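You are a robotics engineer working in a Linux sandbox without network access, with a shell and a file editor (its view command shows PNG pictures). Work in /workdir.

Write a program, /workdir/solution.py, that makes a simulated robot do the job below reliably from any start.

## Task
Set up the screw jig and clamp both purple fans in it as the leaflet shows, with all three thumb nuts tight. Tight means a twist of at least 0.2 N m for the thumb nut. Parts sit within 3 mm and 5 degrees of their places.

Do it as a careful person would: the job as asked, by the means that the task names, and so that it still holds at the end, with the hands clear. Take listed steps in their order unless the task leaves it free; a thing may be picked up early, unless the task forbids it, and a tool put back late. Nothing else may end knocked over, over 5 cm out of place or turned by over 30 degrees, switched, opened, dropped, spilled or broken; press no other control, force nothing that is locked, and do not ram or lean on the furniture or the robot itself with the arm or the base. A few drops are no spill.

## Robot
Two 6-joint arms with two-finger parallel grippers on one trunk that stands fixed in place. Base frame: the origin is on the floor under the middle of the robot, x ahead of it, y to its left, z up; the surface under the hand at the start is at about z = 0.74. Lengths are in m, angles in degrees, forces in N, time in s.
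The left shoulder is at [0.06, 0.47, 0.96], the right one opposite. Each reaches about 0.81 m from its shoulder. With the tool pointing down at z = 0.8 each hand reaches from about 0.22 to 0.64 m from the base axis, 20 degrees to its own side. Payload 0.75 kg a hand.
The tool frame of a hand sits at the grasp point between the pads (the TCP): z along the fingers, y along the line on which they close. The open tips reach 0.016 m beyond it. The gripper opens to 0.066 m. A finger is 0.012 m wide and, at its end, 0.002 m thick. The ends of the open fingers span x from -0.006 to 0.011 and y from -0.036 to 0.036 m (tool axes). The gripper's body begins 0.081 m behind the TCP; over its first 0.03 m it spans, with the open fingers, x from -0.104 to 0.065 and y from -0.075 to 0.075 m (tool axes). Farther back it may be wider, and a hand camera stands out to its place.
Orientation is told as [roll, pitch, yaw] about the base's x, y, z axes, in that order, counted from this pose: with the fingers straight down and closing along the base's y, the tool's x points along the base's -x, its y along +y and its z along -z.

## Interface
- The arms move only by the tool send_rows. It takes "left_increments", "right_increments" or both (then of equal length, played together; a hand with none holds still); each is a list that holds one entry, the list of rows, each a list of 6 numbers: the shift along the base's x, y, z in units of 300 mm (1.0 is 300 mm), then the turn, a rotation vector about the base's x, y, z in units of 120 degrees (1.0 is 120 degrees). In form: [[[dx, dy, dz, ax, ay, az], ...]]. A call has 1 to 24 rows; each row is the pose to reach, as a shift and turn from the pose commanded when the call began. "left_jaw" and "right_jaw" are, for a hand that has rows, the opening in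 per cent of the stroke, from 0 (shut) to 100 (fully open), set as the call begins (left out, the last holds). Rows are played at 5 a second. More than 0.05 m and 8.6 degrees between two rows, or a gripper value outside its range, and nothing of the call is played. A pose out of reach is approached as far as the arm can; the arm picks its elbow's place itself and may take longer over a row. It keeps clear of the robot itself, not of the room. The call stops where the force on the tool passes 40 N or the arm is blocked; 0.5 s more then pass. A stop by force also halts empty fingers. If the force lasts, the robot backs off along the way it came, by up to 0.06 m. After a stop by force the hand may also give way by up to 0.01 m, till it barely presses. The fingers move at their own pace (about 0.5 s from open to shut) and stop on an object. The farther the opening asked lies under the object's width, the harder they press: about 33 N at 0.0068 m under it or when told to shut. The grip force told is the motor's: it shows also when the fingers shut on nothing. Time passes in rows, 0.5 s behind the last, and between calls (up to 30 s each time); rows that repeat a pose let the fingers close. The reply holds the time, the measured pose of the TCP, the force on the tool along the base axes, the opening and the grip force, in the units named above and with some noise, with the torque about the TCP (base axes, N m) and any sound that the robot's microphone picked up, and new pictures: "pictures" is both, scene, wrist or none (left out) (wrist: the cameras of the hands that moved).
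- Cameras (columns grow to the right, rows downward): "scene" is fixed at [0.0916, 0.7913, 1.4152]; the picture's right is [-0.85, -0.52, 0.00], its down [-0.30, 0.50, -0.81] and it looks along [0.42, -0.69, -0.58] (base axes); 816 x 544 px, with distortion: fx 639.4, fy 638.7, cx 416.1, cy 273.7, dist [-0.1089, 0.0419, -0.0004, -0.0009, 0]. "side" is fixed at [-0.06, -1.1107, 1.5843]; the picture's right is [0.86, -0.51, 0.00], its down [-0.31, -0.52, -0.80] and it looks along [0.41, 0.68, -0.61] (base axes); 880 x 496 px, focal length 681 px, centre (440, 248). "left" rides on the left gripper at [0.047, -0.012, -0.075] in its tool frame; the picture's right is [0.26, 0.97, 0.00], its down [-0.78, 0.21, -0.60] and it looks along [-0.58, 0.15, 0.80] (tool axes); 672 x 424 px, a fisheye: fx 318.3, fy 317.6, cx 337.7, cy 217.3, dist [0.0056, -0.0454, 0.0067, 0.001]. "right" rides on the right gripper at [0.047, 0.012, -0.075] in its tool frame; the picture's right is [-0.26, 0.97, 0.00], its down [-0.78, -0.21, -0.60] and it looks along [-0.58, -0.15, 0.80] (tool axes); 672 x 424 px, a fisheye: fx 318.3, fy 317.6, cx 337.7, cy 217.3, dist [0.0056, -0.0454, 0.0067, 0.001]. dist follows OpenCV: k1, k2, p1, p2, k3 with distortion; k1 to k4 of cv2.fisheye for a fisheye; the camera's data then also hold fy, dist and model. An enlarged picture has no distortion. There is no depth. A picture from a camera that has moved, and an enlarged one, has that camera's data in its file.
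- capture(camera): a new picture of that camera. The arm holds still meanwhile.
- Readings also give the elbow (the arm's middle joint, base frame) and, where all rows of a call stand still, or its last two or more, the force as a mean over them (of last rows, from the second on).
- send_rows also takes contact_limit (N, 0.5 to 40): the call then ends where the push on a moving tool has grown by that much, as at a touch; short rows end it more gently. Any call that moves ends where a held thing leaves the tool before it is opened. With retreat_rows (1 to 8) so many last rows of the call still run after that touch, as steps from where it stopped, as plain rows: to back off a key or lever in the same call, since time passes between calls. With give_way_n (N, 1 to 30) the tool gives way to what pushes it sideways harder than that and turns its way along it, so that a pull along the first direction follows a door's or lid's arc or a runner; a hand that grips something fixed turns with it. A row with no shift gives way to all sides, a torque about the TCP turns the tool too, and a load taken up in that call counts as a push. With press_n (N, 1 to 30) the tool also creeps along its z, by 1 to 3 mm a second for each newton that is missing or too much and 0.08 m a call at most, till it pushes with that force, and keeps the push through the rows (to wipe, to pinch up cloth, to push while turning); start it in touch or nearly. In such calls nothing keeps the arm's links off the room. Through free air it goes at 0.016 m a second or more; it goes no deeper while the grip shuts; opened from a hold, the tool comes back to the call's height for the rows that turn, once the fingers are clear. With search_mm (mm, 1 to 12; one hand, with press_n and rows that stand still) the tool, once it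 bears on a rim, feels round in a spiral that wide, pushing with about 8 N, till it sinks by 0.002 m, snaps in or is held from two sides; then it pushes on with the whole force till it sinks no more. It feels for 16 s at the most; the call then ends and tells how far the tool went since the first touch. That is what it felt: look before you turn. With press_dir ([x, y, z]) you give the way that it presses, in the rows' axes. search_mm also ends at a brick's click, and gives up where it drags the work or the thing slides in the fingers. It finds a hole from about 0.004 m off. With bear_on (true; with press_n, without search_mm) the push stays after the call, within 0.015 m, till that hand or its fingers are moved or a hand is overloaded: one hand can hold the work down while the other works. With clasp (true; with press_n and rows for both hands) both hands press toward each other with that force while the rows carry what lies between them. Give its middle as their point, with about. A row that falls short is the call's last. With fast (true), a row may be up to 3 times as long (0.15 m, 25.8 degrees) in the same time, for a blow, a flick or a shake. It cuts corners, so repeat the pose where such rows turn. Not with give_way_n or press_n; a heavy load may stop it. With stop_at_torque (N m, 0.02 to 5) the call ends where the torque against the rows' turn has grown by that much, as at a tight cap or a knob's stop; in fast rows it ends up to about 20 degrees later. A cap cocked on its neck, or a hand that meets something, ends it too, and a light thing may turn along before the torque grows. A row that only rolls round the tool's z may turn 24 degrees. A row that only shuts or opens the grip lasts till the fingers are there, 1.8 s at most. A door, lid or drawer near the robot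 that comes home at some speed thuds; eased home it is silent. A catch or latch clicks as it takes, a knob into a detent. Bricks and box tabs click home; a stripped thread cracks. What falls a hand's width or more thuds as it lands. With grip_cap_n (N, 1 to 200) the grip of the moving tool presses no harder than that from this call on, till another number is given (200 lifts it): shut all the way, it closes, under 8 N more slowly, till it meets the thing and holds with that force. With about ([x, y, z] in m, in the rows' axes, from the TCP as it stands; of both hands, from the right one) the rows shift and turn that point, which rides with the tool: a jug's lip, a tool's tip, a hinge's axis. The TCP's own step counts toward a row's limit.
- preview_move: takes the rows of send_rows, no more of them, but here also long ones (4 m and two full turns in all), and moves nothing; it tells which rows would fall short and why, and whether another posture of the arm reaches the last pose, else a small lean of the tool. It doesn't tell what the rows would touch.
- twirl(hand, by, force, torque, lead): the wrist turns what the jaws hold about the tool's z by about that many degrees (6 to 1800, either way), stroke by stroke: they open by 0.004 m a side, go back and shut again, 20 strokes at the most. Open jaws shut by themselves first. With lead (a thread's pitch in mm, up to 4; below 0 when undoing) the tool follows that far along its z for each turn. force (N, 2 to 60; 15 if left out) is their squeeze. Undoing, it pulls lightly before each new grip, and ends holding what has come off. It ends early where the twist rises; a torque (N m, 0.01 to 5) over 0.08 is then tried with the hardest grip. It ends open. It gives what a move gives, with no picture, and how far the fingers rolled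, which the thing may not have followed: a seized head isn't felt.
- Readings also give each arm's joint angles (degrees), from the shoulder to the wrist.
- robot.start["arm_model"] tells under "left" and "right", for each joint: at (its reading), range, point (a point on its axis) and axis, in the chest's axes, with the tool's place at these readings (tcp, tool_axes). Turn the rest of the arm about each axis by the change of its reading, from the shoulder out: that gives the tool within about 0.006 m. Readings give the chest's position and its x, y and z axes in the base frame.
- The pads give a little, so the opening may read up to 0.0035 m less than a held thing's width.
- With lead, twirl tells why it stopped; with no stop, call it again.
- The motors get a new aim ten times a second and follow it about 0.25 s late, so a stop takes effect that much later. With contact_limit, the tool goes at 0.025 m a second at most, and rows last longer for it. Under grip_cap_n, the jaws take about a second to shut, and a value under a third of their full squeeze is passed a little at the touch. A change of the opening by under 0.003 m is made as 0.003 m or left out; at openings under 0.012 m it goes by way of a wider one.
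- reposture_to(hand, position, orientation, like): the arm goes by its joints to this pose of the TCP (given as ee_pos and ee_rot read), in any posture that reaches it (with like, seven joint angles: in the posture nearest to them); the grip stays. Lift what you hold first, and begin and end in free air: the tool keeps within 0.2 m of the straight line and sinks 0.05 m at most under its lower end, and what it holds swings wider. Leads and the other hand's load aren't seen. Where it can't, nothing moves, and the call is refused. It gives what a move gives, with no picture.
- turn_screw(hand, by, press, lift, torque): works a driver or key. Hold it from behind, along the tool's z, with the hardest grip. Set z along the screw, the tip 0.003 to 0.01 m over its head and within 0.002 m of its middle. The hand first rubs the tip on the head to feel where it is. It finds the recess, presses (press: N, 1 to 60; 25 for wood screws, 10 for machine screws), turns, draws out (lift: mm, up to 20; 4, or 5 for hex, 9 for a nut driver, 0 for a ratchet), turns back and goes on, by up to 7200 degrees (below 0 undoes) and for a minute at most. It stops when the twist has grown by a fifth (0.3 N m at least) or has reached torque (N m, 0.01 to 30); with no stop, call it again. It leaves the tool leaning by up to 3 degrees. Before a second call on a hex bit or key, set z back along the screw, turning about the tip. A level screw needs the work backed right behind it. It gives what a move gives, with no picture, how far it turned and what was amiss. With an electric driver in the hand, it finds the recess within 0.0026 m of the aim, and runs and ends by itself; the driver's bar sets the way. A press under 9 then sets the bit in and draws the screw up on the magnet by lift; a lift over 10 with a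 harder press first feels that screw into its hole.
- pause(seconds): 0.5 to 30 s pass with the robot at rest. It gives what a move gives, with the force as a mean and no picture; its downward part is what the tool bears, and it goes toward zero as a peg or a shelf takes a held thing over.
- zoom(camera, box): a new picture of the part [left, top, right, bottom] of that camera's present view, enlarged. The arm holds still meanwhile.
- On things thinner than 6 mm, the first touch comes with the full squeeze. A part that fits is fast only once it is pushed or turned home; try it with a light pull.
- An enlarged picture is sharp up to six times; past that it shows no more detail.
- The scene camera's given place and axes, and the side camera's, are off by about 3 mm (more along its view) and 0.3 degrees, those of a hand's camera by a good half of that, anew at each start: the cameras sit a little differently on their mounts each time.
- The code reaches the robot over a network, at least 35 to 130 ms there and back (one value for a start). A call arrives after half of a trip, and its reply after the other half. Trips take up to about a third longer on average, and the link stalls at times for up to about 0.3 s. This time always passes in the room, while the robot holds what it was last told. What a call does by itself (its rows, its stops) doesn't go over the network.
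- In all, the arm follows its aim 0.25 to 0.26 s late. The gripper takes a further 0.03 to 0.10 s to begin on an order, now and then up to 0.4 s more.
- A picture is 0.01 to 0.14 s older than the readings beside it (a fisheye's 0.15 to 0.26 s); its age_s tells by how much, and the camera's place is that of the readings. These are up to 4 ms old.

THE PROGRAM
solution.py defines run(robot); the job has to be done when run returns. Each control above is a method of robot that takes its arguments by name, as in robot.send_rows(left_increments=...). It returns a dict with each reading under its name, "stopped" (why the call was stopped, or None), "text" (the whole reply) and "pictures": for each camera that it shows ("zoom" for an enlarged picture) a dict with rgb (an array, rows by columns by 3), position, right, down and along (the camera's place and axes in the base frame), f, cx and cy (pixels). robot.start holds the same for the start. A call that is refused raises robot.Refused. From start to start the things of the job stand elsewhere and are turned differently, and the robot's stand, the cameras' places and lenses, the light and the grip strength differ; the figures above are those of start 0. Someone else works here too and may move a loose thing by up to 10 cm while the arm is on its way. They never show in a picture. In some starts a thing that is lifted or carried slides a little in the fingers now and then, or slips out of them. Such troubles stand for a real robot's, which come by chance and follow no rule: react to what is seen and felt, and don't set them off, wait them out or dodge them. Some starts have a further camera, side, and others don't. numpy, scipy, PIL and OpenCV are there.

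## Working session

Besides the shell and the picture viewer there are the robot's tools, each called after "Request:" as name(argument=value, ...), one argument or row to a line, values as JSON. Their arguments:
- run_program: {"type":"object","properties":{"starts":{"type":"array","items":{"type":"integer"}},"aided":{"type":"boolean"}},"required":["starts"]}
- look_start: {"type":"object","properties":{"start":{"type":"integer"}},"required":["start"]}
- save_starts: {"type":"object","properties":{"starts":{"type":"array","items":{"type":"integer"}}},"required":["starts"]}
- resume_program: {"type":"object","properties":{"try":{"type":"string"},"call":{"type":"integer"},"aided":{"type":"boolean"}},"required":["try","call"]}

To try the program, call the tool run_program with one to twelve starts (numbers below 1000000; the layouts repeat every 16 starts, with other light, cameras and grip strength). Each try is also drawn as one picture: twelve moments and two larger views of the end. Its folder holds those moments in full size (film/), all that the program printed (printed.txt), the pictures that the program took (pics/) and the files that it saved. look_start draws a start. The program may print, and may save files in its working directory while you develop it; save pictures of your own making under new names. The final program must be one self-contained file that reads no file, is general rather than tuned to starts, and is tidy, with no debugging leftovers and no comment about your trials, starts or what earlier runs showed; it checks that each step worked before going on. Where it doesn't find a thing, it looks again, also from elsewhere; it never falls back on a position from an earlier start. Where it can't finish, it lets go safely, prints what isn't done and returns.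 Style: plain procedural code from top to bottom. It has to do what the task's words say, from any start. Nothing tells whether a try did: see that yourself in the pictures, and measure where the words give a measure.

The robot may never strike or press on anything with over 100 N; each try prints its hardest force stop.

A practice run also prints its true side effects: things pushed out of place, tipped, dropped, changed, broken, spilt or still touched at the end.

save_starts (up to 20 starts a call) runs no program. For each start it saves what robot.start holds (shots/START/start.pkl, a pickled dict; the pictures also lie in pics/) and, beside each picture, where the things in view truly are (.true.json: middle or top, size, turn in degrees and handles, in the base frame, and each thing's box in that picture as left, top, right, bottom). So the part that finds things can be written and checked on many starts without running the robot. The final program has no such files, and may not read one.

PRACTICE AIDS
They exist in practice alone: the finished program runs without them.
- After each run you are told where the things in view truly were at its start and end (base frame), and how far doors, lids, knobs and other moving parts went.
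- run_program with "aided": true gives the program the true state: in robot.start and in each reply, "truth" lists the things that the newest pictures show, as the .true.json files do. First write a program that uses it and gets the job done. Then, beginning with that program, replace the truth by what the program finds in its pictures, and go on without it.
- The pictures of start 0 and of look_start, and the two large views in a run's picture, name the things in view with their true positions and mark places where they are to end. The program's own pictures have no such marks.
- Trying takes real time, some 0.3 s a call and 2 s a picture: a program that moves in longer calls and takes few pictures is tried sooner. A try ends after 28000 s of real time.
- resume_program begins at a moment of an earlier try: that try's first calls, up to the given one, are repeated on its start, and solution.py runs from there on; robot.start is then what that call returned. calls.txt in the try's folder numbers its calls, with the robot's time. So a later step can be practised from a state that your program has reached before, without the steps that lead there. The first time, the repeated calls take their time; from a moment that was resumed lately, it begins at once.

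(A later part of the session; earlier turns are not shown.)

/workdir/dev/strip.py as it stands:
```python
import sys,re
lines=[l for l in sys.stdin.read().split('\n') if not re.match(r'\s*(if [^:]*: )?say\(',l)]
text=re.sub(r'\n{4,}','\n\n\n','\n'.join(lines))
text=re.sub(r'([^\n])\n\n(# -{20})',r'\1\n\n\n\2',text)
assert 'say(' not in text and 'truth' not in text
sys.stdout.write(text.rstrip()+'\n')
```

```bash
cd /workdir && ls && wc -l src/*.py dev/*.py && cat build.sh
```

```text
__pycache__
bak
build.sh
dev
pics
runs
shots
solution.py
src
start0
v
    81 src/10_geometry.py
   200 src/20_shapes.py
   228 src/30_vision.py
   143 src/40_arms.py
   141 src/50_motion.py
   281 src/60_scene.py
   270 src/70_plan.py
    91 src/75_travel.py
    56 src/80_survey.py
    69 src/82_tracking.py
   271 src/85_handling.py
    86 src/90_nuts.py
    73 src/95_run.py
    33 dev/base.py
    43 dev/cam.py
    95 dev/dim.py
    20 dev/e2.py
    32 dev/e3.py
    24 dev/e4.py
    20 dev/e5.py
    50 dev/e8.py
    47 dev/kin.py
    84 dev/lib.py
    18 dev/lint.py
    31 dev/m1.py
     8 dev/m10.py
    20 dev/m11.py
    13 dev/m12.py
    38 dev/m13.py
    19 dev/m14.py
    28 dev/m2.py
    12 dev/m3.py
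    15 dev/m4.py
    13 dev/m5.py
    13 dev/m6.py
    17 dev/m7.py
    11 dev/m8.py
    36 dev/m9.py
    15 dev/n1.py
    14 dev/pics.py
     1 dev/stop.py
     6 dev/strip.py
    24 dev/sum.py
     9 dev/t1.py
    18 dev/t10.py
    29 dev/t11.py
    25 dev/t12.py
    13 dev/t2.py
    26 dev/t3.py
    28 dev/t4.py
    16 dev/t5.py
    11 dev/t6.py
    23 dev/t7.py
    23 dev/t8.py
    27 dev/t9.py
    24 dev/util.py
   130 dev/vis0.py
    50 dev/wrap.py
    24 dev/x1.py
    27 dev/x2.py
     9 dev/x3.py
    27 dev/x4.py
    18 dev/x5.py
    22 dev/x6.py
    30 dev/x7.py
  3399 total
#!/bin/bash
# build.sh            -> final solution ; build.sh dev [extra files] -> with the development wrapper
cd /workdir
if [ "$1" = dev ]; then shift; cat src/*.py "$@" dev/wrap.py > solution.py; else cat src/*.py | python3 dev/strip.py > solution.py; fi
python3 -m py_compile solution.py && wc -l solution.py
```

```bash
cd /workdir && cat src/10_geometry.py src/20_shapes.py src/30_vision.py
```

```text
"""Sets up the screw jig and clamps both fans in it, in the order of the leaflet.

Lengths are in millimetres and poses are 4 x 4 matrices. Both arms are calibrated against the
jig plate. Every part is then located with a hand camera, picked, measured again in the fingers,
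put in its place and checked there.
"""
import itertools

import cv2
import numpy as np
from scipy import ndimage
from scipy.spatial import ConvexHull
from scipy.spatial.transform import Rotation

# ---------------------------------------------------------------- poses

UP = np.array([0.0, 0.0, 1.0])
norm = np.linalg.norm


def make_pose(axes, place):
    pose = np.eye(4)
    pose[:3, :3], pose[:3, 3] = axes, place
    return pose


def shift(x, y, z):
    return make_pose(np.eye(3), (x, y, z))


def turn(axis, degrees):
    """A turn about x, y or z."""
    i, j = {'x': (1, 2), 'y': (2, 0), 'z': (0, 1)}[axis]
    pose = np.eye(4)
    pose[i, i] = pose[j, j] = np.cos(np.radians(degrees))
    pose[j, i] = np.sin(np.radians(degrees))
    pose[i, j] = -pose[j, i]
    return pose


def invert(pose):
    return make_pose(pose[:3, :3].T, -pose[:3, 3] @ pose[:3, :3])


def apply(pose, points):
    return np.asarray(points, float) @ pose[:3, :3].T + pose[:3, 3]


def from_twist(twist, centre=np.zeros(3)):
    """The motion that turns about centre by twist[3:] (degrees) and shifts by twist[:3]."""
    axes = Rotation.from_rotvec(twist[3:], degrees=True).as_matrix()
    return make_pose(axes, twist[:3] + centre - axes @ centre)


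def to_twist(motion, centre=np.zeros(3)):
    return np.r_[apply(motion, centre) - centre, Rotation.from_matrix(motion[:3, :3]).as_rotvec(degrees=True)]


def difference(goal, pose):
    """The shift and turn, in the room's axes, that bring pose to goal."""
    return to_twist(goal @ invert(pose), pose[:3, 3])


def frame_rates(frames, point):
    """How a point shifts and turns with a twist of each of the frames that carry it."""
    axes = np.array([frame[:3, :3].T for frame in frames])
    levers = point - np.array([frame[:3, 3] for frame in frames])[:, None]
    return np.block([[axes, 0 * axes], [np.radians(np.cross(axes, levers)), axes]]).reshape(-1, 6).T


def angle_between(a, b):
    return np.degrees(np.arccos(np.clip(a @ b / norm(a) / norm(b), -1, 1)))


def bearing(vector):
    return np.degrees(np.arctan2(vector[1], vector[0]))


def wrap(degrees):
    return (degrees + 180) % 360 - 180


# ---------------------------------------------------------------- shapes
# A shape is a union of convex solids. Each row of its 'edges' holds a point, the edge's
# direction, the normals of the two faces that meet there, and the edge's sort.

SOFT, SHARP, PRINTED = 0, 1, 2
SIDES = 64


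def box(xs, ys, zs):
    return np.array(list(itertools.product(xs, ys, zs)), float)


def lathe(profile, x=0, y=0):
    """A round solid from (radius, height) pairs."""
    a = np.arange(SIDES) * 2 * np.pi / SIDES
    return np.vstack([np.c_[x + r * np.cos(a), y + r * np.sin(a), np.full(SIDES, z)] for r, z in profile])


def post(x, y, radius, height):
    return lathe([(radius, 0), (radius, height - 1), (radius - 1, height)], x, y)


def rounded_bar(xs, half_width, z0, z1, radius):
    a = (np.arange(SIDES) + 0.5) * 2 * np.pi / SIDES
    y = radius * np.cos(a) + np.sign(np.cos(a)) * (half_width - radius)
    z = radius * np.sin(a) + np.where(np.sin(a) > 0, z1 - radius, z0 + radius)
    return np.vstack([np.c_[np.full(SIDES, x), y, z] for x in xs])


def stroke(corners, sort=SHARP, facing=1):
    """Marks along a chain of points on a level face."""
    a, b = np.array(corners[:-1], float), np.array(corners[1:], float)
    return np.c_[a, b, np.tile([0, 0, facing, 0, 0, facing, sort], (len(a), 1))]


def circle(x, y, z, radius, sort=SHARP, facing=1):
    points = lathe([(radius, z)], x, y)
    return stroke(np.vstack([points, points[:1]]), sort, facing)


def bores(places, height):
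    return [circle(x, y, z, r, facing=f) for x, y, r in places for z, f in ((0, -1), (height, 1))]


def hull_edges(points):
    hull = ConvexHull(points)
    face, k = np.divmod(np.arange(hull.simplices.size), 3)
    other = hull.neighbors[face, k]
    n1, n2 = hull.equations[face, :3], hull.equations[other, :3]
    bend = (n1 * n2).sum(1)
    ends = [points[hull.simplices[face, (k + i) % 3]] for i in (1, 2)]
    return np.c_[ends[0], ends[1], n1, n2, bend < 0.8][(face < other) & (bend < 0.99999)]


def sample_edges(edges, step):
    length = norm(edges[:, 3:6] - edges[:, :3], axis=1)
    count = np.ceil(length / step).astype(int)
    share = np.concatenate([(np.arange(n) + 0.5) / n for n in count])[:, None]
    rows = np.repeat(edges, count, axis=0)
    along = rows[:, 3:6] - rows[:, :3]
    return np.c_[rows[:, :3] + share * along, along / np.repeat(length, count)[:, None], rows[:, 6:]]


def depth_outside(planes, points):
    """How far the points lie outside a solid (below zero: inside)."""
    return (points @ planes[:, :3].T + planes[:, 3]).max(-1)


def make_shape(colour, solids, marks=(), step=0.5):
    coarse = [solid[::4] if len(solid) > SIDES else solid for solid in solids]
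    planes = [np.unique(ConvexHull(solid).equations.round(5), axis=0) for solid in coarse]
    edges = [sample_edges(mark, step) for mark in marks]
    for i, solid in enumerate(solids):
        rows = sample_edges(hull_edges(solid), step)
        for other in planes[:i] + planes[i + 1:]:
            rows = rows[depth_outside(other, rows[:, :3]) > 0.05]
        edges.append(rows)
    edges = np.vstack(edges)
    corners = np.vstack(coarse)
    cloud = np.vstack([corners] + [sample_edges(hull_edges(solid), 3)[:, :3] for solid in coarse])
    cloud = cloud[np.unique((cloud / 1.5).round(), axis=0, return_index=True)[1]]
    low, high = corners.min(0), corners.max(0)
    return {'colour': colour, 'planes': planes, 'cloud': cloud, 'low': low, 'high': high,
            'edges': edges[np.random.default_rng(0).permutation(len(edges))],
            'middle': (low + high) / 2, 'radius': norm(corners - (low + high) / 2, axis=1).max(),
            'balls': [(solid.mean(0), norm(solid - solid.mean(0), axis=1).max()) for solid in coarse]}


def plate_shape():
    solids = [box((-145, 145), (-125, 125), (-16, 0)), post(0, 55, 4, 64.7), post(0, 69, 2, 49.5)]
    marks = []
    for side in (-1, 1):
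        solids += [post(118 * side, -61.5, 4, 57), post(37.8 * side, -61.5, 3, 12),
                   post(86.2 * side, -61.5, 3, 12), post(75 * side, -96.5, 3, 12)]
        x = 62.1 * side + 0.35
        marks += [circle(24.7 * side, 92.3, 0, 6.3), circle(99.3 * side, 92.3, 0, 6.3), circle(x, 55, 0, 44.7, PRINTED),
                  stroke([(x - 17.9, 12, 0), (x - 17.9, -87, 0), (x + 17.9, -87, 0), (x + 17.9, 12, 0)], PRINTED)]
    return make_shape('white', solids, marks, 1)


def fan_shape():
    """The head's middle is the origin; the handle lies along -x."""
    solids = [lathe([(44.5, 1.2), (45.8, 2.3), (46.3, 4), (45.8, 5.7), (44.5, 6.8)]),
              lathe([(42.4, 0), (41.5, 22), (40.5, 30), (38.5, 35), (31, 40), (15.2, 42.2)]),
              rounded_bar((-123.4, -38), 18, 6.1, 32.1, 6.2), rounded_bar((-143, -123.4), 16.6, 13, 23, 4)]
    marks = [circle(-116.7, y, 32.1, 0.5, PRINTED) for y in (-10.5, 10.5)]
    marks += [circle(0, 0, 42.2, 15.2), stroke([(-57.4, -3, 32.1), (-57.4, 3, 32.1)], PRINTED)]
    return make_shape('purple', solids, marks, 1)


def finger_shape(side):
    """The inner face of the tip lies at y = 0."""
    def section(z, xs, ys):
        return box(xs, np.multiply(ys, side), (z,))
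    knuckle = section(-36.5, (-20, 19), (4.9, 24.3))
    root = section(-49.5, (-30, 30), (6, 26))
    shape = make_shape('black', [np.vstack([section(15.5, (-1.5, 8.35), (-0.24, 1.36)), knuckle]),
                                 np.vstack([knuckle, root, section(-60, (-29, 28), (6, 26))]),
                                 box((-21, 21), (6 * side, 26 * side), (-80, -60))])
    return dict(shape, edges=shape['edges'][shape['edges'][:, 2] > -22])


def palm_shape(side):
    """Rail, wrist and the two blocks that stand out from the hand."""
    return make_shape('black', [box((-24, 24), (-76, 76), (-106, -78)), box((-32, 32), (-28, 28), (-215, -106)),
                                box((24, 66), (-12 * side - 14, -12 * side + 14), (-100, -73)),
                                box((-112, -32), (-23, 23), (-142, -96))], step=20)


SHAPES = {
    'plate': plate_shape(),
    'leaflet': make_shape('white', [np.vstack([box((0, 290), (-210, 210), (0,)), box((144,), (-210, 210), (272,))])], step=20),
    'rack': make_shape('blue', [box((-87.5, 87.5), (-35, 35), (0, 12))], step=1),
    'pin': make_shape('white', [lathe([(4.8, 0), (6, 1.2), (6, 38.8), (4.8, 40)])]),
    'saddle': make_shape('orange', [box((-30, -18.7), (-11, 11), (0, 17.6)), box((18.7, 30), (-11, 11), (0, 17.6)),
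                                    box((-18.7, 18.7), (-11, 11), (0, 5.5))],
                         bores([(-24.2, 0, 3.35), (24.2, 0, 3.35)], 17.6)),
    'tail stop': make_shape('yellow', [box((-90, 90), (-8, 8), (0, 19.6))], bores([(-75, 0, 3.4), (75, 0, 3.4)], 19.6)),
    'fan': fan_shape(),
    'sleeve': make_shape('white', [lathe([(10, 0), (10, 32.5)])]),
    'bridge': make_shape('blue', [box((-133, 133), (-15, 15), (0, 10))],
                         bores([(x * s, 0, r) for x, r in ((118, 4.3), (72.5, 4.6), (51.5, 4.6)) for s in (-1, 1)], 10)),
    'bush': make_shape('brass', [lathe([(3.9, 0), (4.4, 0.5), (4.4, 9.5)]), lathe([(7.5, 9.5), (7.5, 19.5)])],
                       [circle(0, 0, 19.5, 4.95)]),
    'clamp bar': make_shape('red', [box((-80, 80), (-21, 21), (0, 8))], bores([(0, 0, 4.5), (0, 14, 2.7), (0, -14, 2.7)], 8)),
    'nut': make_shape('black', [lathe([(9, 0), (9, 4.8)]), lathe([(14.15, 4.8), (14.15, 16)])], [circle(0, 0, 16, 4.3)]),
    'finger+': finger_shape(1), 'finger-': finger_shape(-1),
    'left palm': palm_shape(1), 'right palm': palm_shape(-1),
}


def thing_at(kind, pose):
    return {'kind': kind, 'pose': pose}


def middle(thing):
    return apply(thing['pose'], SHAPES[thing['kind']]['middle'])


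def hand_things(hand, tool, gap):
    return [thing_at('finger+', tool @ shift(0, gap / 2, 0)), thing_at('finger-', tool @ shift(0, -gap / 2, 0)),
            thing_at(hand + ' palm', tool)]


def clearance(movers, things, enough=15.0):
    """The least distance between two groups of things, up to enough."""
    least = enough
    for mover, thing in itertools.product(movers, things):
        if norm(middle(mover) - middle(thing)) > SHAPES[mover['kind']]['radius'] + SHAPES[thing['kind']]['radius'] + least:
            continue
        for a, b in ((mover, thing), (thing, mover)):
            shape = SHAPES[b['kind']]
            points = apply(invert(b['pose']) @ a['pose'], SHAPES[a['kind']]['cloud'])
            points = points[((points > shape['low'] - least) & (points < shape['high'] + least)).all(1)]
            if len(points):
                least = min(least, *(depth_outside(planes, points).min() for planes in shape['planes']))
        if least < 0:
            break
    return least


def first_hit(eye, points, things, swell=-0.3):
    """Where the lines of sight to the points first meet a thing: 0 at the eye, 1 at the point."""
    nearest = np.full(len(points), np.inf)
    for thing in things:
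        shape, inward = SHAPES[thing['kind']], invert(thing['pose'])
        start = apply(inward, eye)
        rays = apply(inward, points) - start
        units = rays / norm(rays, axis=1)[:, None]
        for planes, (centre, radius) in zip(shape['planes'], shape['balls']):
            ahead = units @ (centre - start)
            close = np.flatnonzero(((centre - start) ** 2).sum() - np.maximum(ahead, 0) ** 2 < (radius + 1) ** 2)
            if len(close):
                rate = rays[close] @ planes[:, :3].T + 1e-12
                cross = (swell - planes[:, :3] @ start - planes[:, 3]) / rate
                enter, leave = np.where(rate < 0, cross, 0).max(1), np.where(rate > 0, cross, np.inf).min(1)
                nearest[close] = np.minimum(nearest[close], np.where(enter < leave, enter, np.inf))
    return nearest


# ---------------------------------------------------------------- fitting shapes to pictures
# A view is a picture with its camera's pose in the room and the hand's own shapes.

HUES = {'red': (-20, 13, 0.28), 'orange': (10, 43, 0.28), 'yellow': (36, 72, 0.2), 'brass': (24, 122, 0.26),
        'blue': (204, 238, 0.25), 'purple': (248, 315, 0.16), 'table': (135, 182, 0.24)}
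RANDOM = np.random.default_rng(0)


def project(view, points):
    x, y, z = np.moveaxis(apply(invert(view['pose']), points), -1, 0)
    if view.get('model') == 'fisheye':
        radius = np.hypot(x, y) + 1e-9
        off_axis = np.minimum(np.arctan2(radius, z), 1.3)
        scale = off_axis * np.polyval([*view['dist'][3::-1], 1], off_axis ** 2) / radius
    else:
        scale = 1 / np.maximum(z, 1)
    return np.stack([x * scale * view['f'] + view['cx'], y * scale * view.get('fy', view['f']) + view['cy']], -1)


def sight_lines(view, pixels):
    """Unit vectors in the room's axes."""
    flat = (pixels - np.array([view['cx'], view['cy']])) / [view['f'], view.get('fy', view['f'])]
    radius = norm(flat, axis=-1, keepdims=True) + 1e-9
    off_axis = np.arctan(radius)
    if view.get('model') == 'fisheye':
        for _ in range(8):
            off_axis = np.minimum(radius / np.polyval([*view['dist'][3::-1], 1], off_axis ** 2), 1.3)
    return np.concatenate([flat / radius * np.sin(off_axis), np.cos(off_axis)], -1) @ view['pose'][:3, :3].T


def on_level(view, pixels, height):
    eye, lines = view['pose'][:3, 3], sight_lines(view, pixels)
    return eye + lines * (height - eye[2]) / np.minimum(lines[..., 2:], -0.01)


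def in_picture(view, pixels):
    inside = ((pixels > 4) & (pixels < np.array(view['rgb'].shape[1::-1]) - 5)).all(-1)
    if view.get('model') == 'fisheye':
        inside &= norm(pixels - [view['cx'], view['cy']], axis=-1) < 0.98 * view['f']
    return inside


def lookup(image, pixels):
    columns = np.clip(pixels[..., 0] + 0.5, 0, image.shape[1] - 1).astype(int)
    return image[np.clip(pixels[..., 1] + 0.5, 0, image.shape[0] - 1).astype(int), columns]


def tint(view, colour):
    """For each pixel, how far it has this colour (0 to 1)."""
    def above(values, limit, width):
        return np.clip((values - limit) / width + 0.5, 0, 1)
    smooth = cv2.GaussianBlur(view['rgb'].astype(np.float32) / 255, (0, 0), 0.8)
    hue, saturation, value = cv2.split(cv2.cvtColor(smooth, cv2.COLOR_RGB2HSV))
    if colour == 'white':
        return above(-saturation, -0.21, 0.08) * above(value, 0.33, 0.12)
    if colour == 'black':
        return above(-saturation * value, -0.065, 0.03) * above(-value, -0.55, 0.1)
    low, high, least = HUES[colour]
    off = np.abs(wrap(hue - (low + high) / 2))
    return above(-off, (low - high) / 2, 6) * above(saturation + 0.5 * np.maximum(value - 0.85, 0), least, 0.08)


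def pixel_rates(view, points):
    """The points' pixels, and how these change as the points move along x, y and z."""
    pixels = project(view, points)
    return pixels, np.stack([(project(view, points + 0.01 * axis) - pixels) / 0.01 for axis in np.eye(3)], -1)


def outline(view, things, others, spacing=3):
    """The edges of the things that the view should show: point, direction, way out of the silhouette, sort."""
    eye, rows = view['pose'][:3, 3], []
    for thing in things:
        edges, axes = SHAPES[thing['kind']]['edges'], thing['pose'][:3, :3]
        to_eye = apply(invert(thing['pose']), eye) - edges[:, :3]
        front1, front2 = (edges[:, 6:9] * to_eye).sum(1) > 0, (edges[:, 9:12] * to_eye).sum(1) > 0
        shown = (front1 != front2) | (front1 & (edges[:, 12] != SOFT))
        edges, contour = edges[shown], (front1 != front2)[shown, None]
        outward = contour * (edges[:, 6:9] + edges[:, 9:12]) @ axes.T
        rows.append(np.c_[apply(thing['pose'], edges[:, :3]), edges[:, 3:6] @ axes.T, outward, edges[:, 12]])
    rows = np.vstack(rows)
    rows = rows[np.argsort(~rows[:, 6:9].any(1), kind='stable')]
    pixels = project(view, rows[:, :3])
    kept = np.flatnonzero(in_picture(view, pixels))
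    rows = rows[kept[np.unique(pixels[kept] // spacing @ [1, 1000], return_index=True)[1]]]
    hiders = [other for other in view['hand'] if all(other is not thing for thing in things)]
    rows = rows[(first_hit(eye, rows[:, :3], things + others) > 1) & (first_hit(eye, rows[:, :3], hiders, 0.7) > 1)]
    across = np.cross(rows[:, 3:6], rows[:, :3] - eye)
    across *= (np.sign((across * rows[:, 6:9]).sum(1)) / (norm(across, axis=1) + 1e-9))[:, None]
    rows[:, 6:9] = across * np.isinf(first_hit(eye, rows[:, :3] + 0.8 * across, things))[:, None]
    return rows


def linearise(view, rows, centre, basis):
    """Pixels, normals and silhouette sides of the edges, and how the pixels follow each twist of the basis."""
    pixels, rates = pixel_rates(view, rows[:, :3])
    normals = np.einsum('nij,nj->ni', rates, rows[:, 3:6])[:, ::-1] * [-1, 1]
    normals /= norm(normals, axis=1)[:, None] + 1e-9
    sides = np.sign(np.einsum('ni,nij,nj->n', normals, rates, rows[:, 6:9]))
    motions = basis[:3].T + np.cross(np.radians(basis[3:].T), (rows[:, :3] - centre)[:, None])
    return pixels, normals, sides, np.einsum('nij,nkj->nik', rates, motions)


def moved(things, motion):
    return [thing_at(thing['kind'], motion @ thing['pose']) for thing in things]


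def cue_maps(view, colour, low, high, scale):
    """Directed edge strength and colour slope in a part of the picture."""
    crop = cv2.resize(view['rgb'][low[1]:high[1], low[0]:high[0]], None, fx=scale, fy=scale, interpolation=cv2.INTER_AREA)
    smooth = cv2.GaussianBlur(np.sqrt(crop.astype(np.float32) + 12) * 20, (0, 0), 0.8)
    gx, gy = cv2.Sobel(smooth, cv2.CV_32F, 1, 0) / 8, cv2.Sobel(smooth, cv2.CV_32F, 0, 1) / 8
    cos2, sin2 = (gx * gx - gy * gy).mean(2), (2 * gx * gy).mean(2)
    strength = 3 * (np.hypot(cos2, sin2) + 25)
    share = tint({'rgb': crop}, colour)
    return cv2.merge([cos2 / strength, sin2 / strength,
                      cv2.Sobel(share, cv2.CV_32F, 1, 0) / -8, cv2.Sobel(share, cv2.CV_32F, 0, 1) / -8])


def search(view, things, others, centre, basis):
    """A random search that narrows down on the best agreement of edges and colour."""
    guess, spread, maps = np.zeros(basis.shape[1]), np.eye(basis.shape[1]), None
    for step in range(9):
        motion = from_twist(basis @ guess, centre)
        if step % 3 == 0:
            rows = outline(view, moved(things, motion), others)
            rows, drawn_at = rows[RANDOM.permutation(len(rows))[:240]], motion
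        if len(rows) < 8:
            break
        now = motion @ invert(drawn_at)
        edges = np.c_[apply(now, rows[:, :3]), rows[:, 3:6] @ now[:3, :3].T, rows[:, 6:9] @ now[:3, :3].T]
        pixels, normals, sides, rates = linearise(view, edges, apply(motion, centre), basis)
        doubt = np.sqrt(np.mean(np.einsum('ni,nik,kl,njl,nj->n', normals, rates, spread, rates, normals)))
        if maps is None:
            low = np.maximum(pixels.min(0) - 4 * doubt - 15, 0).astype(int)
            scale = min(1, max(0.3, 9 / doubt))
            maps = cue_maps(view, SHAPES[things[0]['kind']]['colour'], low, (pixels.max(0) + 4 * doubt + 15).astype(int), scale)
        blur = np.clip(0.45 * doubt * scale, 0.7, 12)
        weights = np.c_[normals[:, 0] ** 2 - normals[:, 1] ** 2, 2 * normals.prod(1), normals * sides[:, None]]
        tries = RANDOM.standard_normal((600, len(guess))) @ np.linalg.cholesky(spread).T
        tries[0] = 0
        places = (pixels - low + 0.5 + np.tensordot(tries, rates, (1, 2))) * scale - 0.5
        places = places.astype(np.float32)
        cues = cv2.remap(cv2.GaussianBlur(maps, (0, 0), blur), places[..., 0], places[..., 1], cv2.INTER_LINEAR)
        scores = cues.reshape(600, -1) @ weights.ravel() * (1 + blur) / len(rows) - 0.004 * ((guess + tries) ** 2).sum(1)
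        best = tries[np.argsort(-scores)[:20]]
        guess = guess + best[0]
        spread = 0.6 * (best - best[0]).T @ (best - best[0]) / 20 + 0.05 * spread
    return guess


def edge_offsets(view, pixels, normals, printed, reach):
    """How far along each normal the nearest clear edge or printed line lies, and how clear it is."""
    steps = np.arange(-2 * reach - 8, 2 * reach + 9) / 2
    profiles = 0
    for side in (-1, 0, 1):
        places = (pixels + side * normals[:, ::-1] * [1, -1])[:, None] + steps[:, None] * normals[:, None]
        places = places.astype(np.float32)
        profiles = profiles + cv2.remap(view['rgb'], places[..., 0], places[..., 1], cv2.INTER_LINEAR,
                                        borderMode=cv2.BORDER_REPLICATE) / 3
    grey = profiles.mean(2)
    ridge = 6 * ndimage.gaussian_filter1d(grey, 2, 1, 2) - np.abs(ndimage.gaussian_filter1d(grey, 2, 1, 1))
    slope = 2 * np.sqrt((ndimage.gaussian_filter1d(profiles, 1.4, 1, 1) ** 2).mean(2))
    strength = np.where(printed[:, None], ridge, slope)
    before, here, after = strength[:, 5:-7], strength[:, 6:-6], strength[:, 7:-5]
    scores = ((here >= before) & (here > after) & (here > 2.5)) * np.sqrt(np.abs(here)) * np.exp(-(steps[6:-6] / reach) ** 2)
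    pick = np.arange(len(pixels)), scores.argmax(1)
    a, b, c = before[pick], here[pick], after[pick]
    return steps[6:-6][pick[1]] + 0.25 * (a - c) / np.minimum(a - 2 * b + c, -1e-6), (scores[pick] > 0) * b * b / (b * b + 36)


def doubt_about(thing, frame, sigmas):
    """The covariance of a thing's twist, from six standard deviations along and about a frame's axes."""
    columns = frame_rates([frame], middle(thing)) * sigmas
    return columns @ columns.T


def fit(view, things, others, doubt):
    """Moves the things together, within the doubt about the first one, till their edges lie on the picture's."""
    centre, basis = middle(things[0]), np.linalg.cholesky(doubt + 1e-8 * np.eye(6))
    guess = search(view, things, others, centre, basis)
    result = {'motion': np.eye(4), 'share': 0.0, 'count': 0, 'surprise': 0.0}
    for reach in (6, 4, 3, 2, 2):
        motion = from_twist(basis @ guess, centre)
        rows = outline(view, moved(things, motion), others)
        if len(rows) < 8:
            return result
        pixels, normals, _, rates = linearise(view, rows, apply(motion, centre), basis)
        offsets, clear = edge_offsets(view, pixels, normals, rows[:, 9] == PRINTED, reach)
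        rates, change = np.einsum('ni,nik->nk', normals, rates), np.zeros(6)
        for width in np.array([0.7, 0.5, 0.35, 0.35]) * reach:
            weights = clear / (1 + ((offsets - rates @ change) / width) ** 2) ** 2
            knowledge = rates.T @ (rates * weights[:, None])
            change = np.linalg.solve(knowledge + np.eye(6), rates.T @ (weights * offsets) - guess)
        guess = guess + change
    agree = (np.abs(offsets - rates @ change) < 1) & (clear > 0.2)
    motion = from_twist(basis @ guess, centre)
    return {'motion': motion, 'share': agree.mean(), 'count': agree.sum(), 'surprise': norm(guess),
            'centre': apply(motion, centre), 'covariance': basis @ np.linalg.inv(knowledge + np.eye(6)) @ basis.T}


def overlap(view, thing, others):
    """How well the thing's silhouette matches its colour in the picture, and how much of it is in view."""
    shape, eye = SHAPES[thing['kind']], view['pose'][:3, 3]
    corners = project(view, apply(thing['pose'], shape['cloud']))
    low, high = corners.min(0), corners.max(0)
    rim = 3 + 0.15 * (high - low).min()
    pixels = np.stack(np.meshgrid(*np.linspace(low - rim, high + rim, 48).T), -1).reshape(-1, 2)
    points = eye + sight_lines(view, pixels)
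    own = first_hit(eye, points, [thing], 0)
    covered = np.isfinite(own)
    free = in_picture(view, pixels) & np.isinf(first_hit(eye, points, view['hand'], 1))
    if (covered & free).sum() < 20:
        return 0.0, 0.0
    alike = [other for other in others if SHAPES[other['kind']]['colour'] == shape['colour']]
    free &= np.where(covered, first_hit(eye, points, others) >= own, np.isinf(first_hit(eye, points, alike, 1)))
    near = ndimage.binary_dilation(covered.reshape(48, 48), iterations=5).ravel()
    coloured = lookup(tint(view, shape['colour']), pixels) > 0.5
    match = (covered & coloured & free).sum() / max(1, ((covered | coloured & near) & free).sum())
    return match, (covered & free).sum() / covered.sum()



def best_fit(view, things, others, doubt, enough=0.8, tries=3):
    results = []
    while len(results) < tries and not any(result['share'] > enough for result in results):
        results.append(fit(view, things, others, doubt))
    return max(results, key=lambda result: result['share'] * result['count'])
```

```bash
cd /workdir && cat src/40_arms.py src/50_motion.py
```

```text
# ---------------------------------------------------------------- the arms and their errors
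# An arm's errors are a twist for each of its seven frames, a local twist of the tool, and the
# flex of each joint under the hand's weight. A Kalman filter learns them from the plate.

HANDS = ('left', 'right')
SIDE = {'left': 1, 'right': -1}
ARMS = {hand: {} for hand in HANDS}
JOINT_AXES = 'zyyxyx'
JOINT_COLUMNS = [6 * i + 3 + 'xyz'.index(axis) for i, axis in enumerate(JOINT_AXES)]
LIMITS = np.array([(-170, 170), (-95, 69), (-72, 85), (-168, 168), (-100, 120), (-168, 168)]).T
STOPS = LIMITS + np.outer((-1, 1), (4, 0.8, 2, 8, 3, 8))
FLANGE = shift(200, 0, 0) @ turn('y', 90)
LINKS = [np.eye(4), shift(59.55, 0, 300), shift(300, 0, 0), np.eye(4), np.eye(4), FLANGE]
UPPER_ARM, FOREARM, ELBOW_SET = np.hypot(59.55, 300), 300, np.degrees(np.arctan2(59.55, 300))
DOWN = np.diag([-1.0, 1, -1, 1])
LOCAL, FLEX = slice(42, 48), slice(48, 54)
LOCAL_DOUBT = np.array([0.4, 0.4, 0.4, 0.08, 0.08, 0.08])


def shoulder_of(hand):
    return shift(60, 470 * SIDE[hand], 960)


def chain(base, links, joints):
    frames = [base]
    for axis, link, angle in zip(JOINT_AXES, links, joints):
        frames.append(frames[-1] @ turn(axis, angle) @ link)
    return frames


def joint_rates(frames, point):
    return frame_rates(frames, point)[:, JOINT_COLUMNS]


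def read_frames(hand, joints):
    """The arm as its motors tell it."""
    return chain(shoulder_of(hand), LINKS, joints)


def joint_loads(hand, joints):
    frames = read_frames(hand, joints)
    return -joint_rates(frames, apply(frames[6], (0, 0, -100)))[2] / 5


def true_frames(hand, joints):
    arm = ARMS[hand]
    return chain(arm['base'], arm['links'], joints + arm['errors'][FLEX] * joint_loads(hand, joints))


def set_errors(hand, errors):
    twists = [from_twist(twist) for twist in errors[:48].reshape(8, 6)]
    links = [link @ twist for link, twist in zip(LINKS, twists[1:])]
    links[5] = links[5] @ twists[7]
    ARMS[hand].update(errors=errors, base=shoulder_of(hand) @ twists[0], links=links)


def forget_errors(hand):
    doubts = np.r_[20, 20, 4, 0.3, 0.3, 0, np.tile([1, 1, 1, 0.15, 0.15, 0.15], 5), 1.5, 1.5, 1.5, 0.3, 0.3, 0.3,
                   LOCAL_DOUBT, 0, 0.5, 0.5, 0.5, 0.5, 0]
    doubts[JOINT_COLUMNS] = 2.5
    ARMS[hand]['doubt'] = np.diag(doubts ** 2)
    set_errors(hand, np.zeros(54))


def error_rates(hand, joints, point):
    frames = true_frames(hand, joints)
    rates = frame_rates(frames + frames[6:], point)
    return np.c_[rates, rates[:, JOINT_COLUMNS] * joint_loads(hand, joints)]


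def tool_doubt(hand, joints, point):
    rates = error_rates(hand, joints, point)
    return rates @ ARMS[hand]['doubt'] @ rates.T


def fade_local_error(hand, travel):
    """What was learnt at one posture counts for less after the joints have travelled."""
    arm, keep = ARMS[hand], np.ones(54)
    keep[LOCAL] = np.exp(-travel / 30)
    arm['doubt'] = arm['doubt'] * np.outer(keep, keep)
    arm['doubt'][LOCAL, LOCAL] += np.diag((1 - keep[LOCAL] ** 2) * LOCAL_DOUBT ** 2)
    set_errors(hand, arm['errors'] * keep)


def learn_errors(hand, joints, tool, point, covariance):
    """Takes in a measured pose of the tool; the covariance is that of its twist about the point."""
    arm = ARMS[hand]
    before, doubt = arm['errors'], arm['doubt']
    for _ in range(4):
        rates = error_rates(hand, joints, point)
        miss = to_twist(tool @ invert(true_frames(hand, joints)[6]), point)
        gain = doubt @ rates.T @ np.linalg.inv(rates @ doubt @ rates.T + covariance)
        set_errors(hand, before + gain @ (miss + rates @ (arm['errors'] - before)))
    doubt = doubt - gain @ rates @ doubt
    arm['doubt'] = (doubt + doubt.T) / 2


def ideal_joints(tool):
    """The joints of an arm without errors for a pose counted from its shoulder, and the wrist's distance."""
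    wrist = tool[:3, 3] - 200 * tool[:3, 2]
    reach = norm(wrist)
    bend = np.arccos(np.clip((reach ** 2 - UPPER_ARM ** 2 - FOREARM ** 2) / (2 * UPPER_ARM * FOREARM), -1, 1))
    lean = np.arctan2(norm(wrist[:2]), wrist[2]) - np.arctan2(FOREARM * np.sin(bend), UPPER_ARM + FOREARM * np.cos(bend))
    joints = [bearing(wrist), np.degrees(lean) - ELBOW_SET, np.degrees(bend) + ELBOW_SET - 90]
    rest = (turn('z', joints[0]) @ turn('y', joints[1] + joints[2]))[:3, :3].T @ tool[:3, :3] @ FLANGE[:3, :3].T
    wrist_joints = np.arctan2([rest[1, 0], norm(rest[0, 1:]), rest[0, 1]], [-rest[2, 0], rest[0, 0], rest[0, 2]])
    return np.r_[joints, np.degrees(wrist_joints)], reach


def rough_joints(hand, tool):
    arm = ARMS[hand]
    joints, reach = ideal_joints(invert(arm['base']) @ tool)
    joints[1:] -= arm['errors'][JOINT_COLUMNS[1:]]
    return joints, reach


def joints_for(hand, tool):
    """The readings at which the tool truly has this pose."""
    joints = np.clip(rough_joints(hand, tool)[0], *STOPS)
    for _ in range(3):
        frames = true_frames(hand, joints)
        rates = joint_rates(frames, frames[6][:3, 3])
        change = np.linalg.solve(rates.T @ rates + 0.002 * np.eye(6), rates.T @ difference(tool, frames[6]))
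        joints = np.clip(joints + change, *STOPS)
    return joints


def read_pose(hand, reply):
    axes = Rotation.from_euler('xyz', reply[hand + '_ee_rot'], degrees=True).as_matrix()
    return make_pose(axes, np.multiply(reply[hand + '_ee_pos'], 1000)) @ DOWN


def read_joints(hand, reply):
    """The joint angles, refined by the readings of the tool and the elbow."""
    told, side = reply[hand + '_joint angles'], -SIDE[hand]
    joints = np.array([side * told[0], told[1], told[3] - 90, side * told[4], told[5], side * told[6]])
    frames = read_frames(hand, joints)
    elbow = frames[2][:3, 3]
    rates = np.vstack([joint_rates(frames, frames[6][:3, 3]), joint_rates(frames, elbow)[:3] * [1, 1, 0, 0, 0, 0], np.eye(6)])
    misses = np.r_[difference(read_pose(hand, reply), frames[6]), np.multiply(reply[hand + '_elbow'], 1000) - elbow, np.zeros(6)]
    weights = 1 / np.repeat([0.1, 0.04, 0.1, 0.04, 0.04], 3)
    return joints + np.linalg.lstsq(rates * weights[:, None], misses * weights, rcond=None)[0]

# ---------------------------------------------------------------- moving
# A joint trails its aim by a lag that depends on the way it last moved. The aims allow for
# these lags, and for a trim that takes up whatever error the readings still show.

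WORLD = {}
STROKE = 66
ROW_UNITS = np.repeat([300, 120], 3)
LAGS_ON, LAGS_BACK = (-0.12, 0.21, 0, -0.08, -0.05, -0.12), (0.12, 1.4, 0.6, 0.08, 0.25, 0.14)
TURN_BACK = np.array([0.08, 0.3, 0.15, 0.1, 0.1, 0.1])
SIDEWAYS = np.array([1, 1, 0, 0, 0, 1])


def take_readings(reply):
    for hand, arm in ARMS.items():
        if hand + '_joint angles' in reply:
            joints = read_joints(hand, reply)
            fade_local_error(hand, norm(joints - arm.get('joints', joints)))
            arm.update(joints=joints, gap=1000 * reply[hand + '_grip_width'], force=np.array(reply[hand + '_ft_force']),
                       torque=np.array(reply[hand + '_wrist_torque']))


def command(control, **arguments):
    reply = getattr(WORLD['robot'], control)(**arguments)
    take_readings(reply)
    return reply


def tool_of(hand):
    return true_frames(hand, ARMS[hand]['joints'])[6]


def aim_for(hand, joints, way):
    lags = np.where(way > 0, LAGS_ON, LAGS_BACK)
    lags[1] *= joint_loads(hand, joints)[1]
    pose = read_frames(hand, joints - lags)[6]
    return from_twist(ARMS[hand]['trim'], pose[:3, 3]) @ pose


def within_reach(hand, aim):
    """The aim, drawn in if the wrist or the shoulder cannot go that far."""
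    joints = ideal_joints(invert(shoulder_of(hand)) @ aim)[0]
    if joints[1] <= STOPS[1, 1] and joints[2] >= STOPS[0, 2]:
        return aim
    rates = joint_rates(read_frames(hand, joints), apply(aim, (0, 0, -200)))[2]
    joints[2] = max(joints[2], STOPS[0, 2])
    joints[1:3] += max(joints[1] - STOPS[1, 1], 0) * np.array([-1, rates[1] / rates[2]])
    return shift(*apply(read_frames(hand, joints)[6], (0, 0, -200)) - apply(aim, (0, 0, -200))) @ aim


def poses_between(first, last, length, angle=8):
    twist = difference(last, first)
    count = int(max(norm(twist[:3]) / length, norm(twist[3:]) / angle)) + 1
    return [from_twist(twist * (i + 1) / count, first[:3, 3]) @ first for i in range(count)]


def play(hand, aims, **options):
    """Sends aims as rows. Tells whether all of them were played."""
    arm, aims = ARMS[hand], [within_reach(hand, aim) for aim in aims]
    for first in range(0, len(aims), 20):
        rows = [(difference(aim, arm['aim']) / ROW_UNITS).tolist() for aim in aims[first:first + 20]]
        if command('send_rows', **{hand + '_increments': [rows]}, **options)['stopped']:
            arm.update(aim=read_frames(hand, arm['joints'])[6], trim=np.zeros(6))
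            return False
        arm['aim'] = aims[first:first + 20][-1]
    return True


def joint_steps(hand, first, last, pace):
    """Even steps of the joints in which the tool goes about pace millimetres or 7 degrees at most."""
    poses = [read_frames(hand, joints)[6] for joints in np.linspace(first, last, 5)]
    twists = np.array([difference(b, a) for a, b in zip(poses, poses[1:])])
    count = int(4 * max(norm(twists[:, :3], axis=1).max() / pace, norm(twists[:, 3:], axis=1).max() / 7)) + 1
    return list(np.linspace(first, last, count + 1)[1:])


def follow(hand, path, pace=40, learn=1, **options):
    """Moves through a list of joint readings. learn tells which parts of the miss at the end go into the trim."""
    arm = ARMS[hand]
    aims, last, furthest = [arm['aim']], arm['joints'], arm['joints']
    for goal in path:
        for step in joint_steps(hand, last, goal, pace):
            arm['way'] = np.where((step - furthest) * arm['way'] < -TURN_BACK, -arm['way'], arm['way'])
            furthest = np.where((step - furthest) * arm['way'] > 0, step, furthest)
            aims += poses_between(aims[-1], aim_for(hand, step, arm['way']), 44, 8.4)
        last = goal
    if not play(hand, aims[1:] + aims[-1:], **options):
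        return False
    if arm['way'][1] > 0:
        reached = arm['joints'] + np.eye(6)[1] * (last[1] - furthest[1])
        miss = difference(read_frames(hand, last)[6], read_frames(hand, reached)[6])
        arm['trim'] = arm['trim'] + np.clip(miss * np.repeat([0.75, 0.5], 3) * learn, -8, 8)
    return True


def line_to(hand, goal, start=None):
    """Joints along the straight way to a pose of the tool."""
    return [joints_for(hand, pose) for pose in poses_between(tool_of(hand) if start is None else start, goal, 15, 6)]


def set_gap(hand, gap, **options):
    play(hand, [ARMS[hand]['aim']], **{hand + '_jaw': 100 * min(gap, STROKE) / STROKE}, **options)


# ---------------------------------------------------------------- looking

def placed(view):
    """The view with its camera and fingers where the arm's present errors put them."""
    tool = true_frames(view['owner'], view['joints'])[6]
    return dict(view, tool=tool, pose=tool @ ARMS[view['owner']]['mount'], hand=hand_things(view['owner'], tool, view['gap'])[:2])


def view_of(hand, picture):
    return placed(dict(picture, owner=hand, joints=ARMS[hand]['joints'], gap=ARMS[hand]['gap']))


def look(hand):
    return view_of(hand, command('capture', camera=hand)['pictures'][hand])


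def find_mount(hand, picture):
    """Corrects the camera's place on the hand by where it sees the fingers."""
    arm = ARMS[hand]
    given = make_pose(np.array([picture['right'], picture['down'], picture['along']]).T, np.multiply(picture['position'], 1000))
    mount = from_twist(to_twist(invert(read_frames(hand, arm['joints'])[6]) @ given))
    fingers = hand_things(hand, np.eye(4), arm['gap'])[:2]
    best = best_fit(dict(picture, pose=mount, hand=[]), fingers, [], doubt_about(fingers[0], mount, (2, 2, 2, 0.03, 0.03, 0.03)))
    arm['mount'] = invert(best['motion']) @ mount
    return best['share'] > 0.5


def wake_up(robot):
    WORLD.update(robot=robot, seated=[], loose=[], fixed=[], lost=[], drift=0)
    for hand in HANDS:
        ARMS[hand].clear()
        forget_errors(hand)
    take_readings(robot.start)
    for hand, arm in ARMS.items():
        arm.update(trim=np.zeros(6), way=np.ones(6), held=None, parked=False)
        arm['aim'] = aim_for(hand, arm['joints'], arm['way'])
        find_mount(hand, robot.start['pictures'][hand])
```

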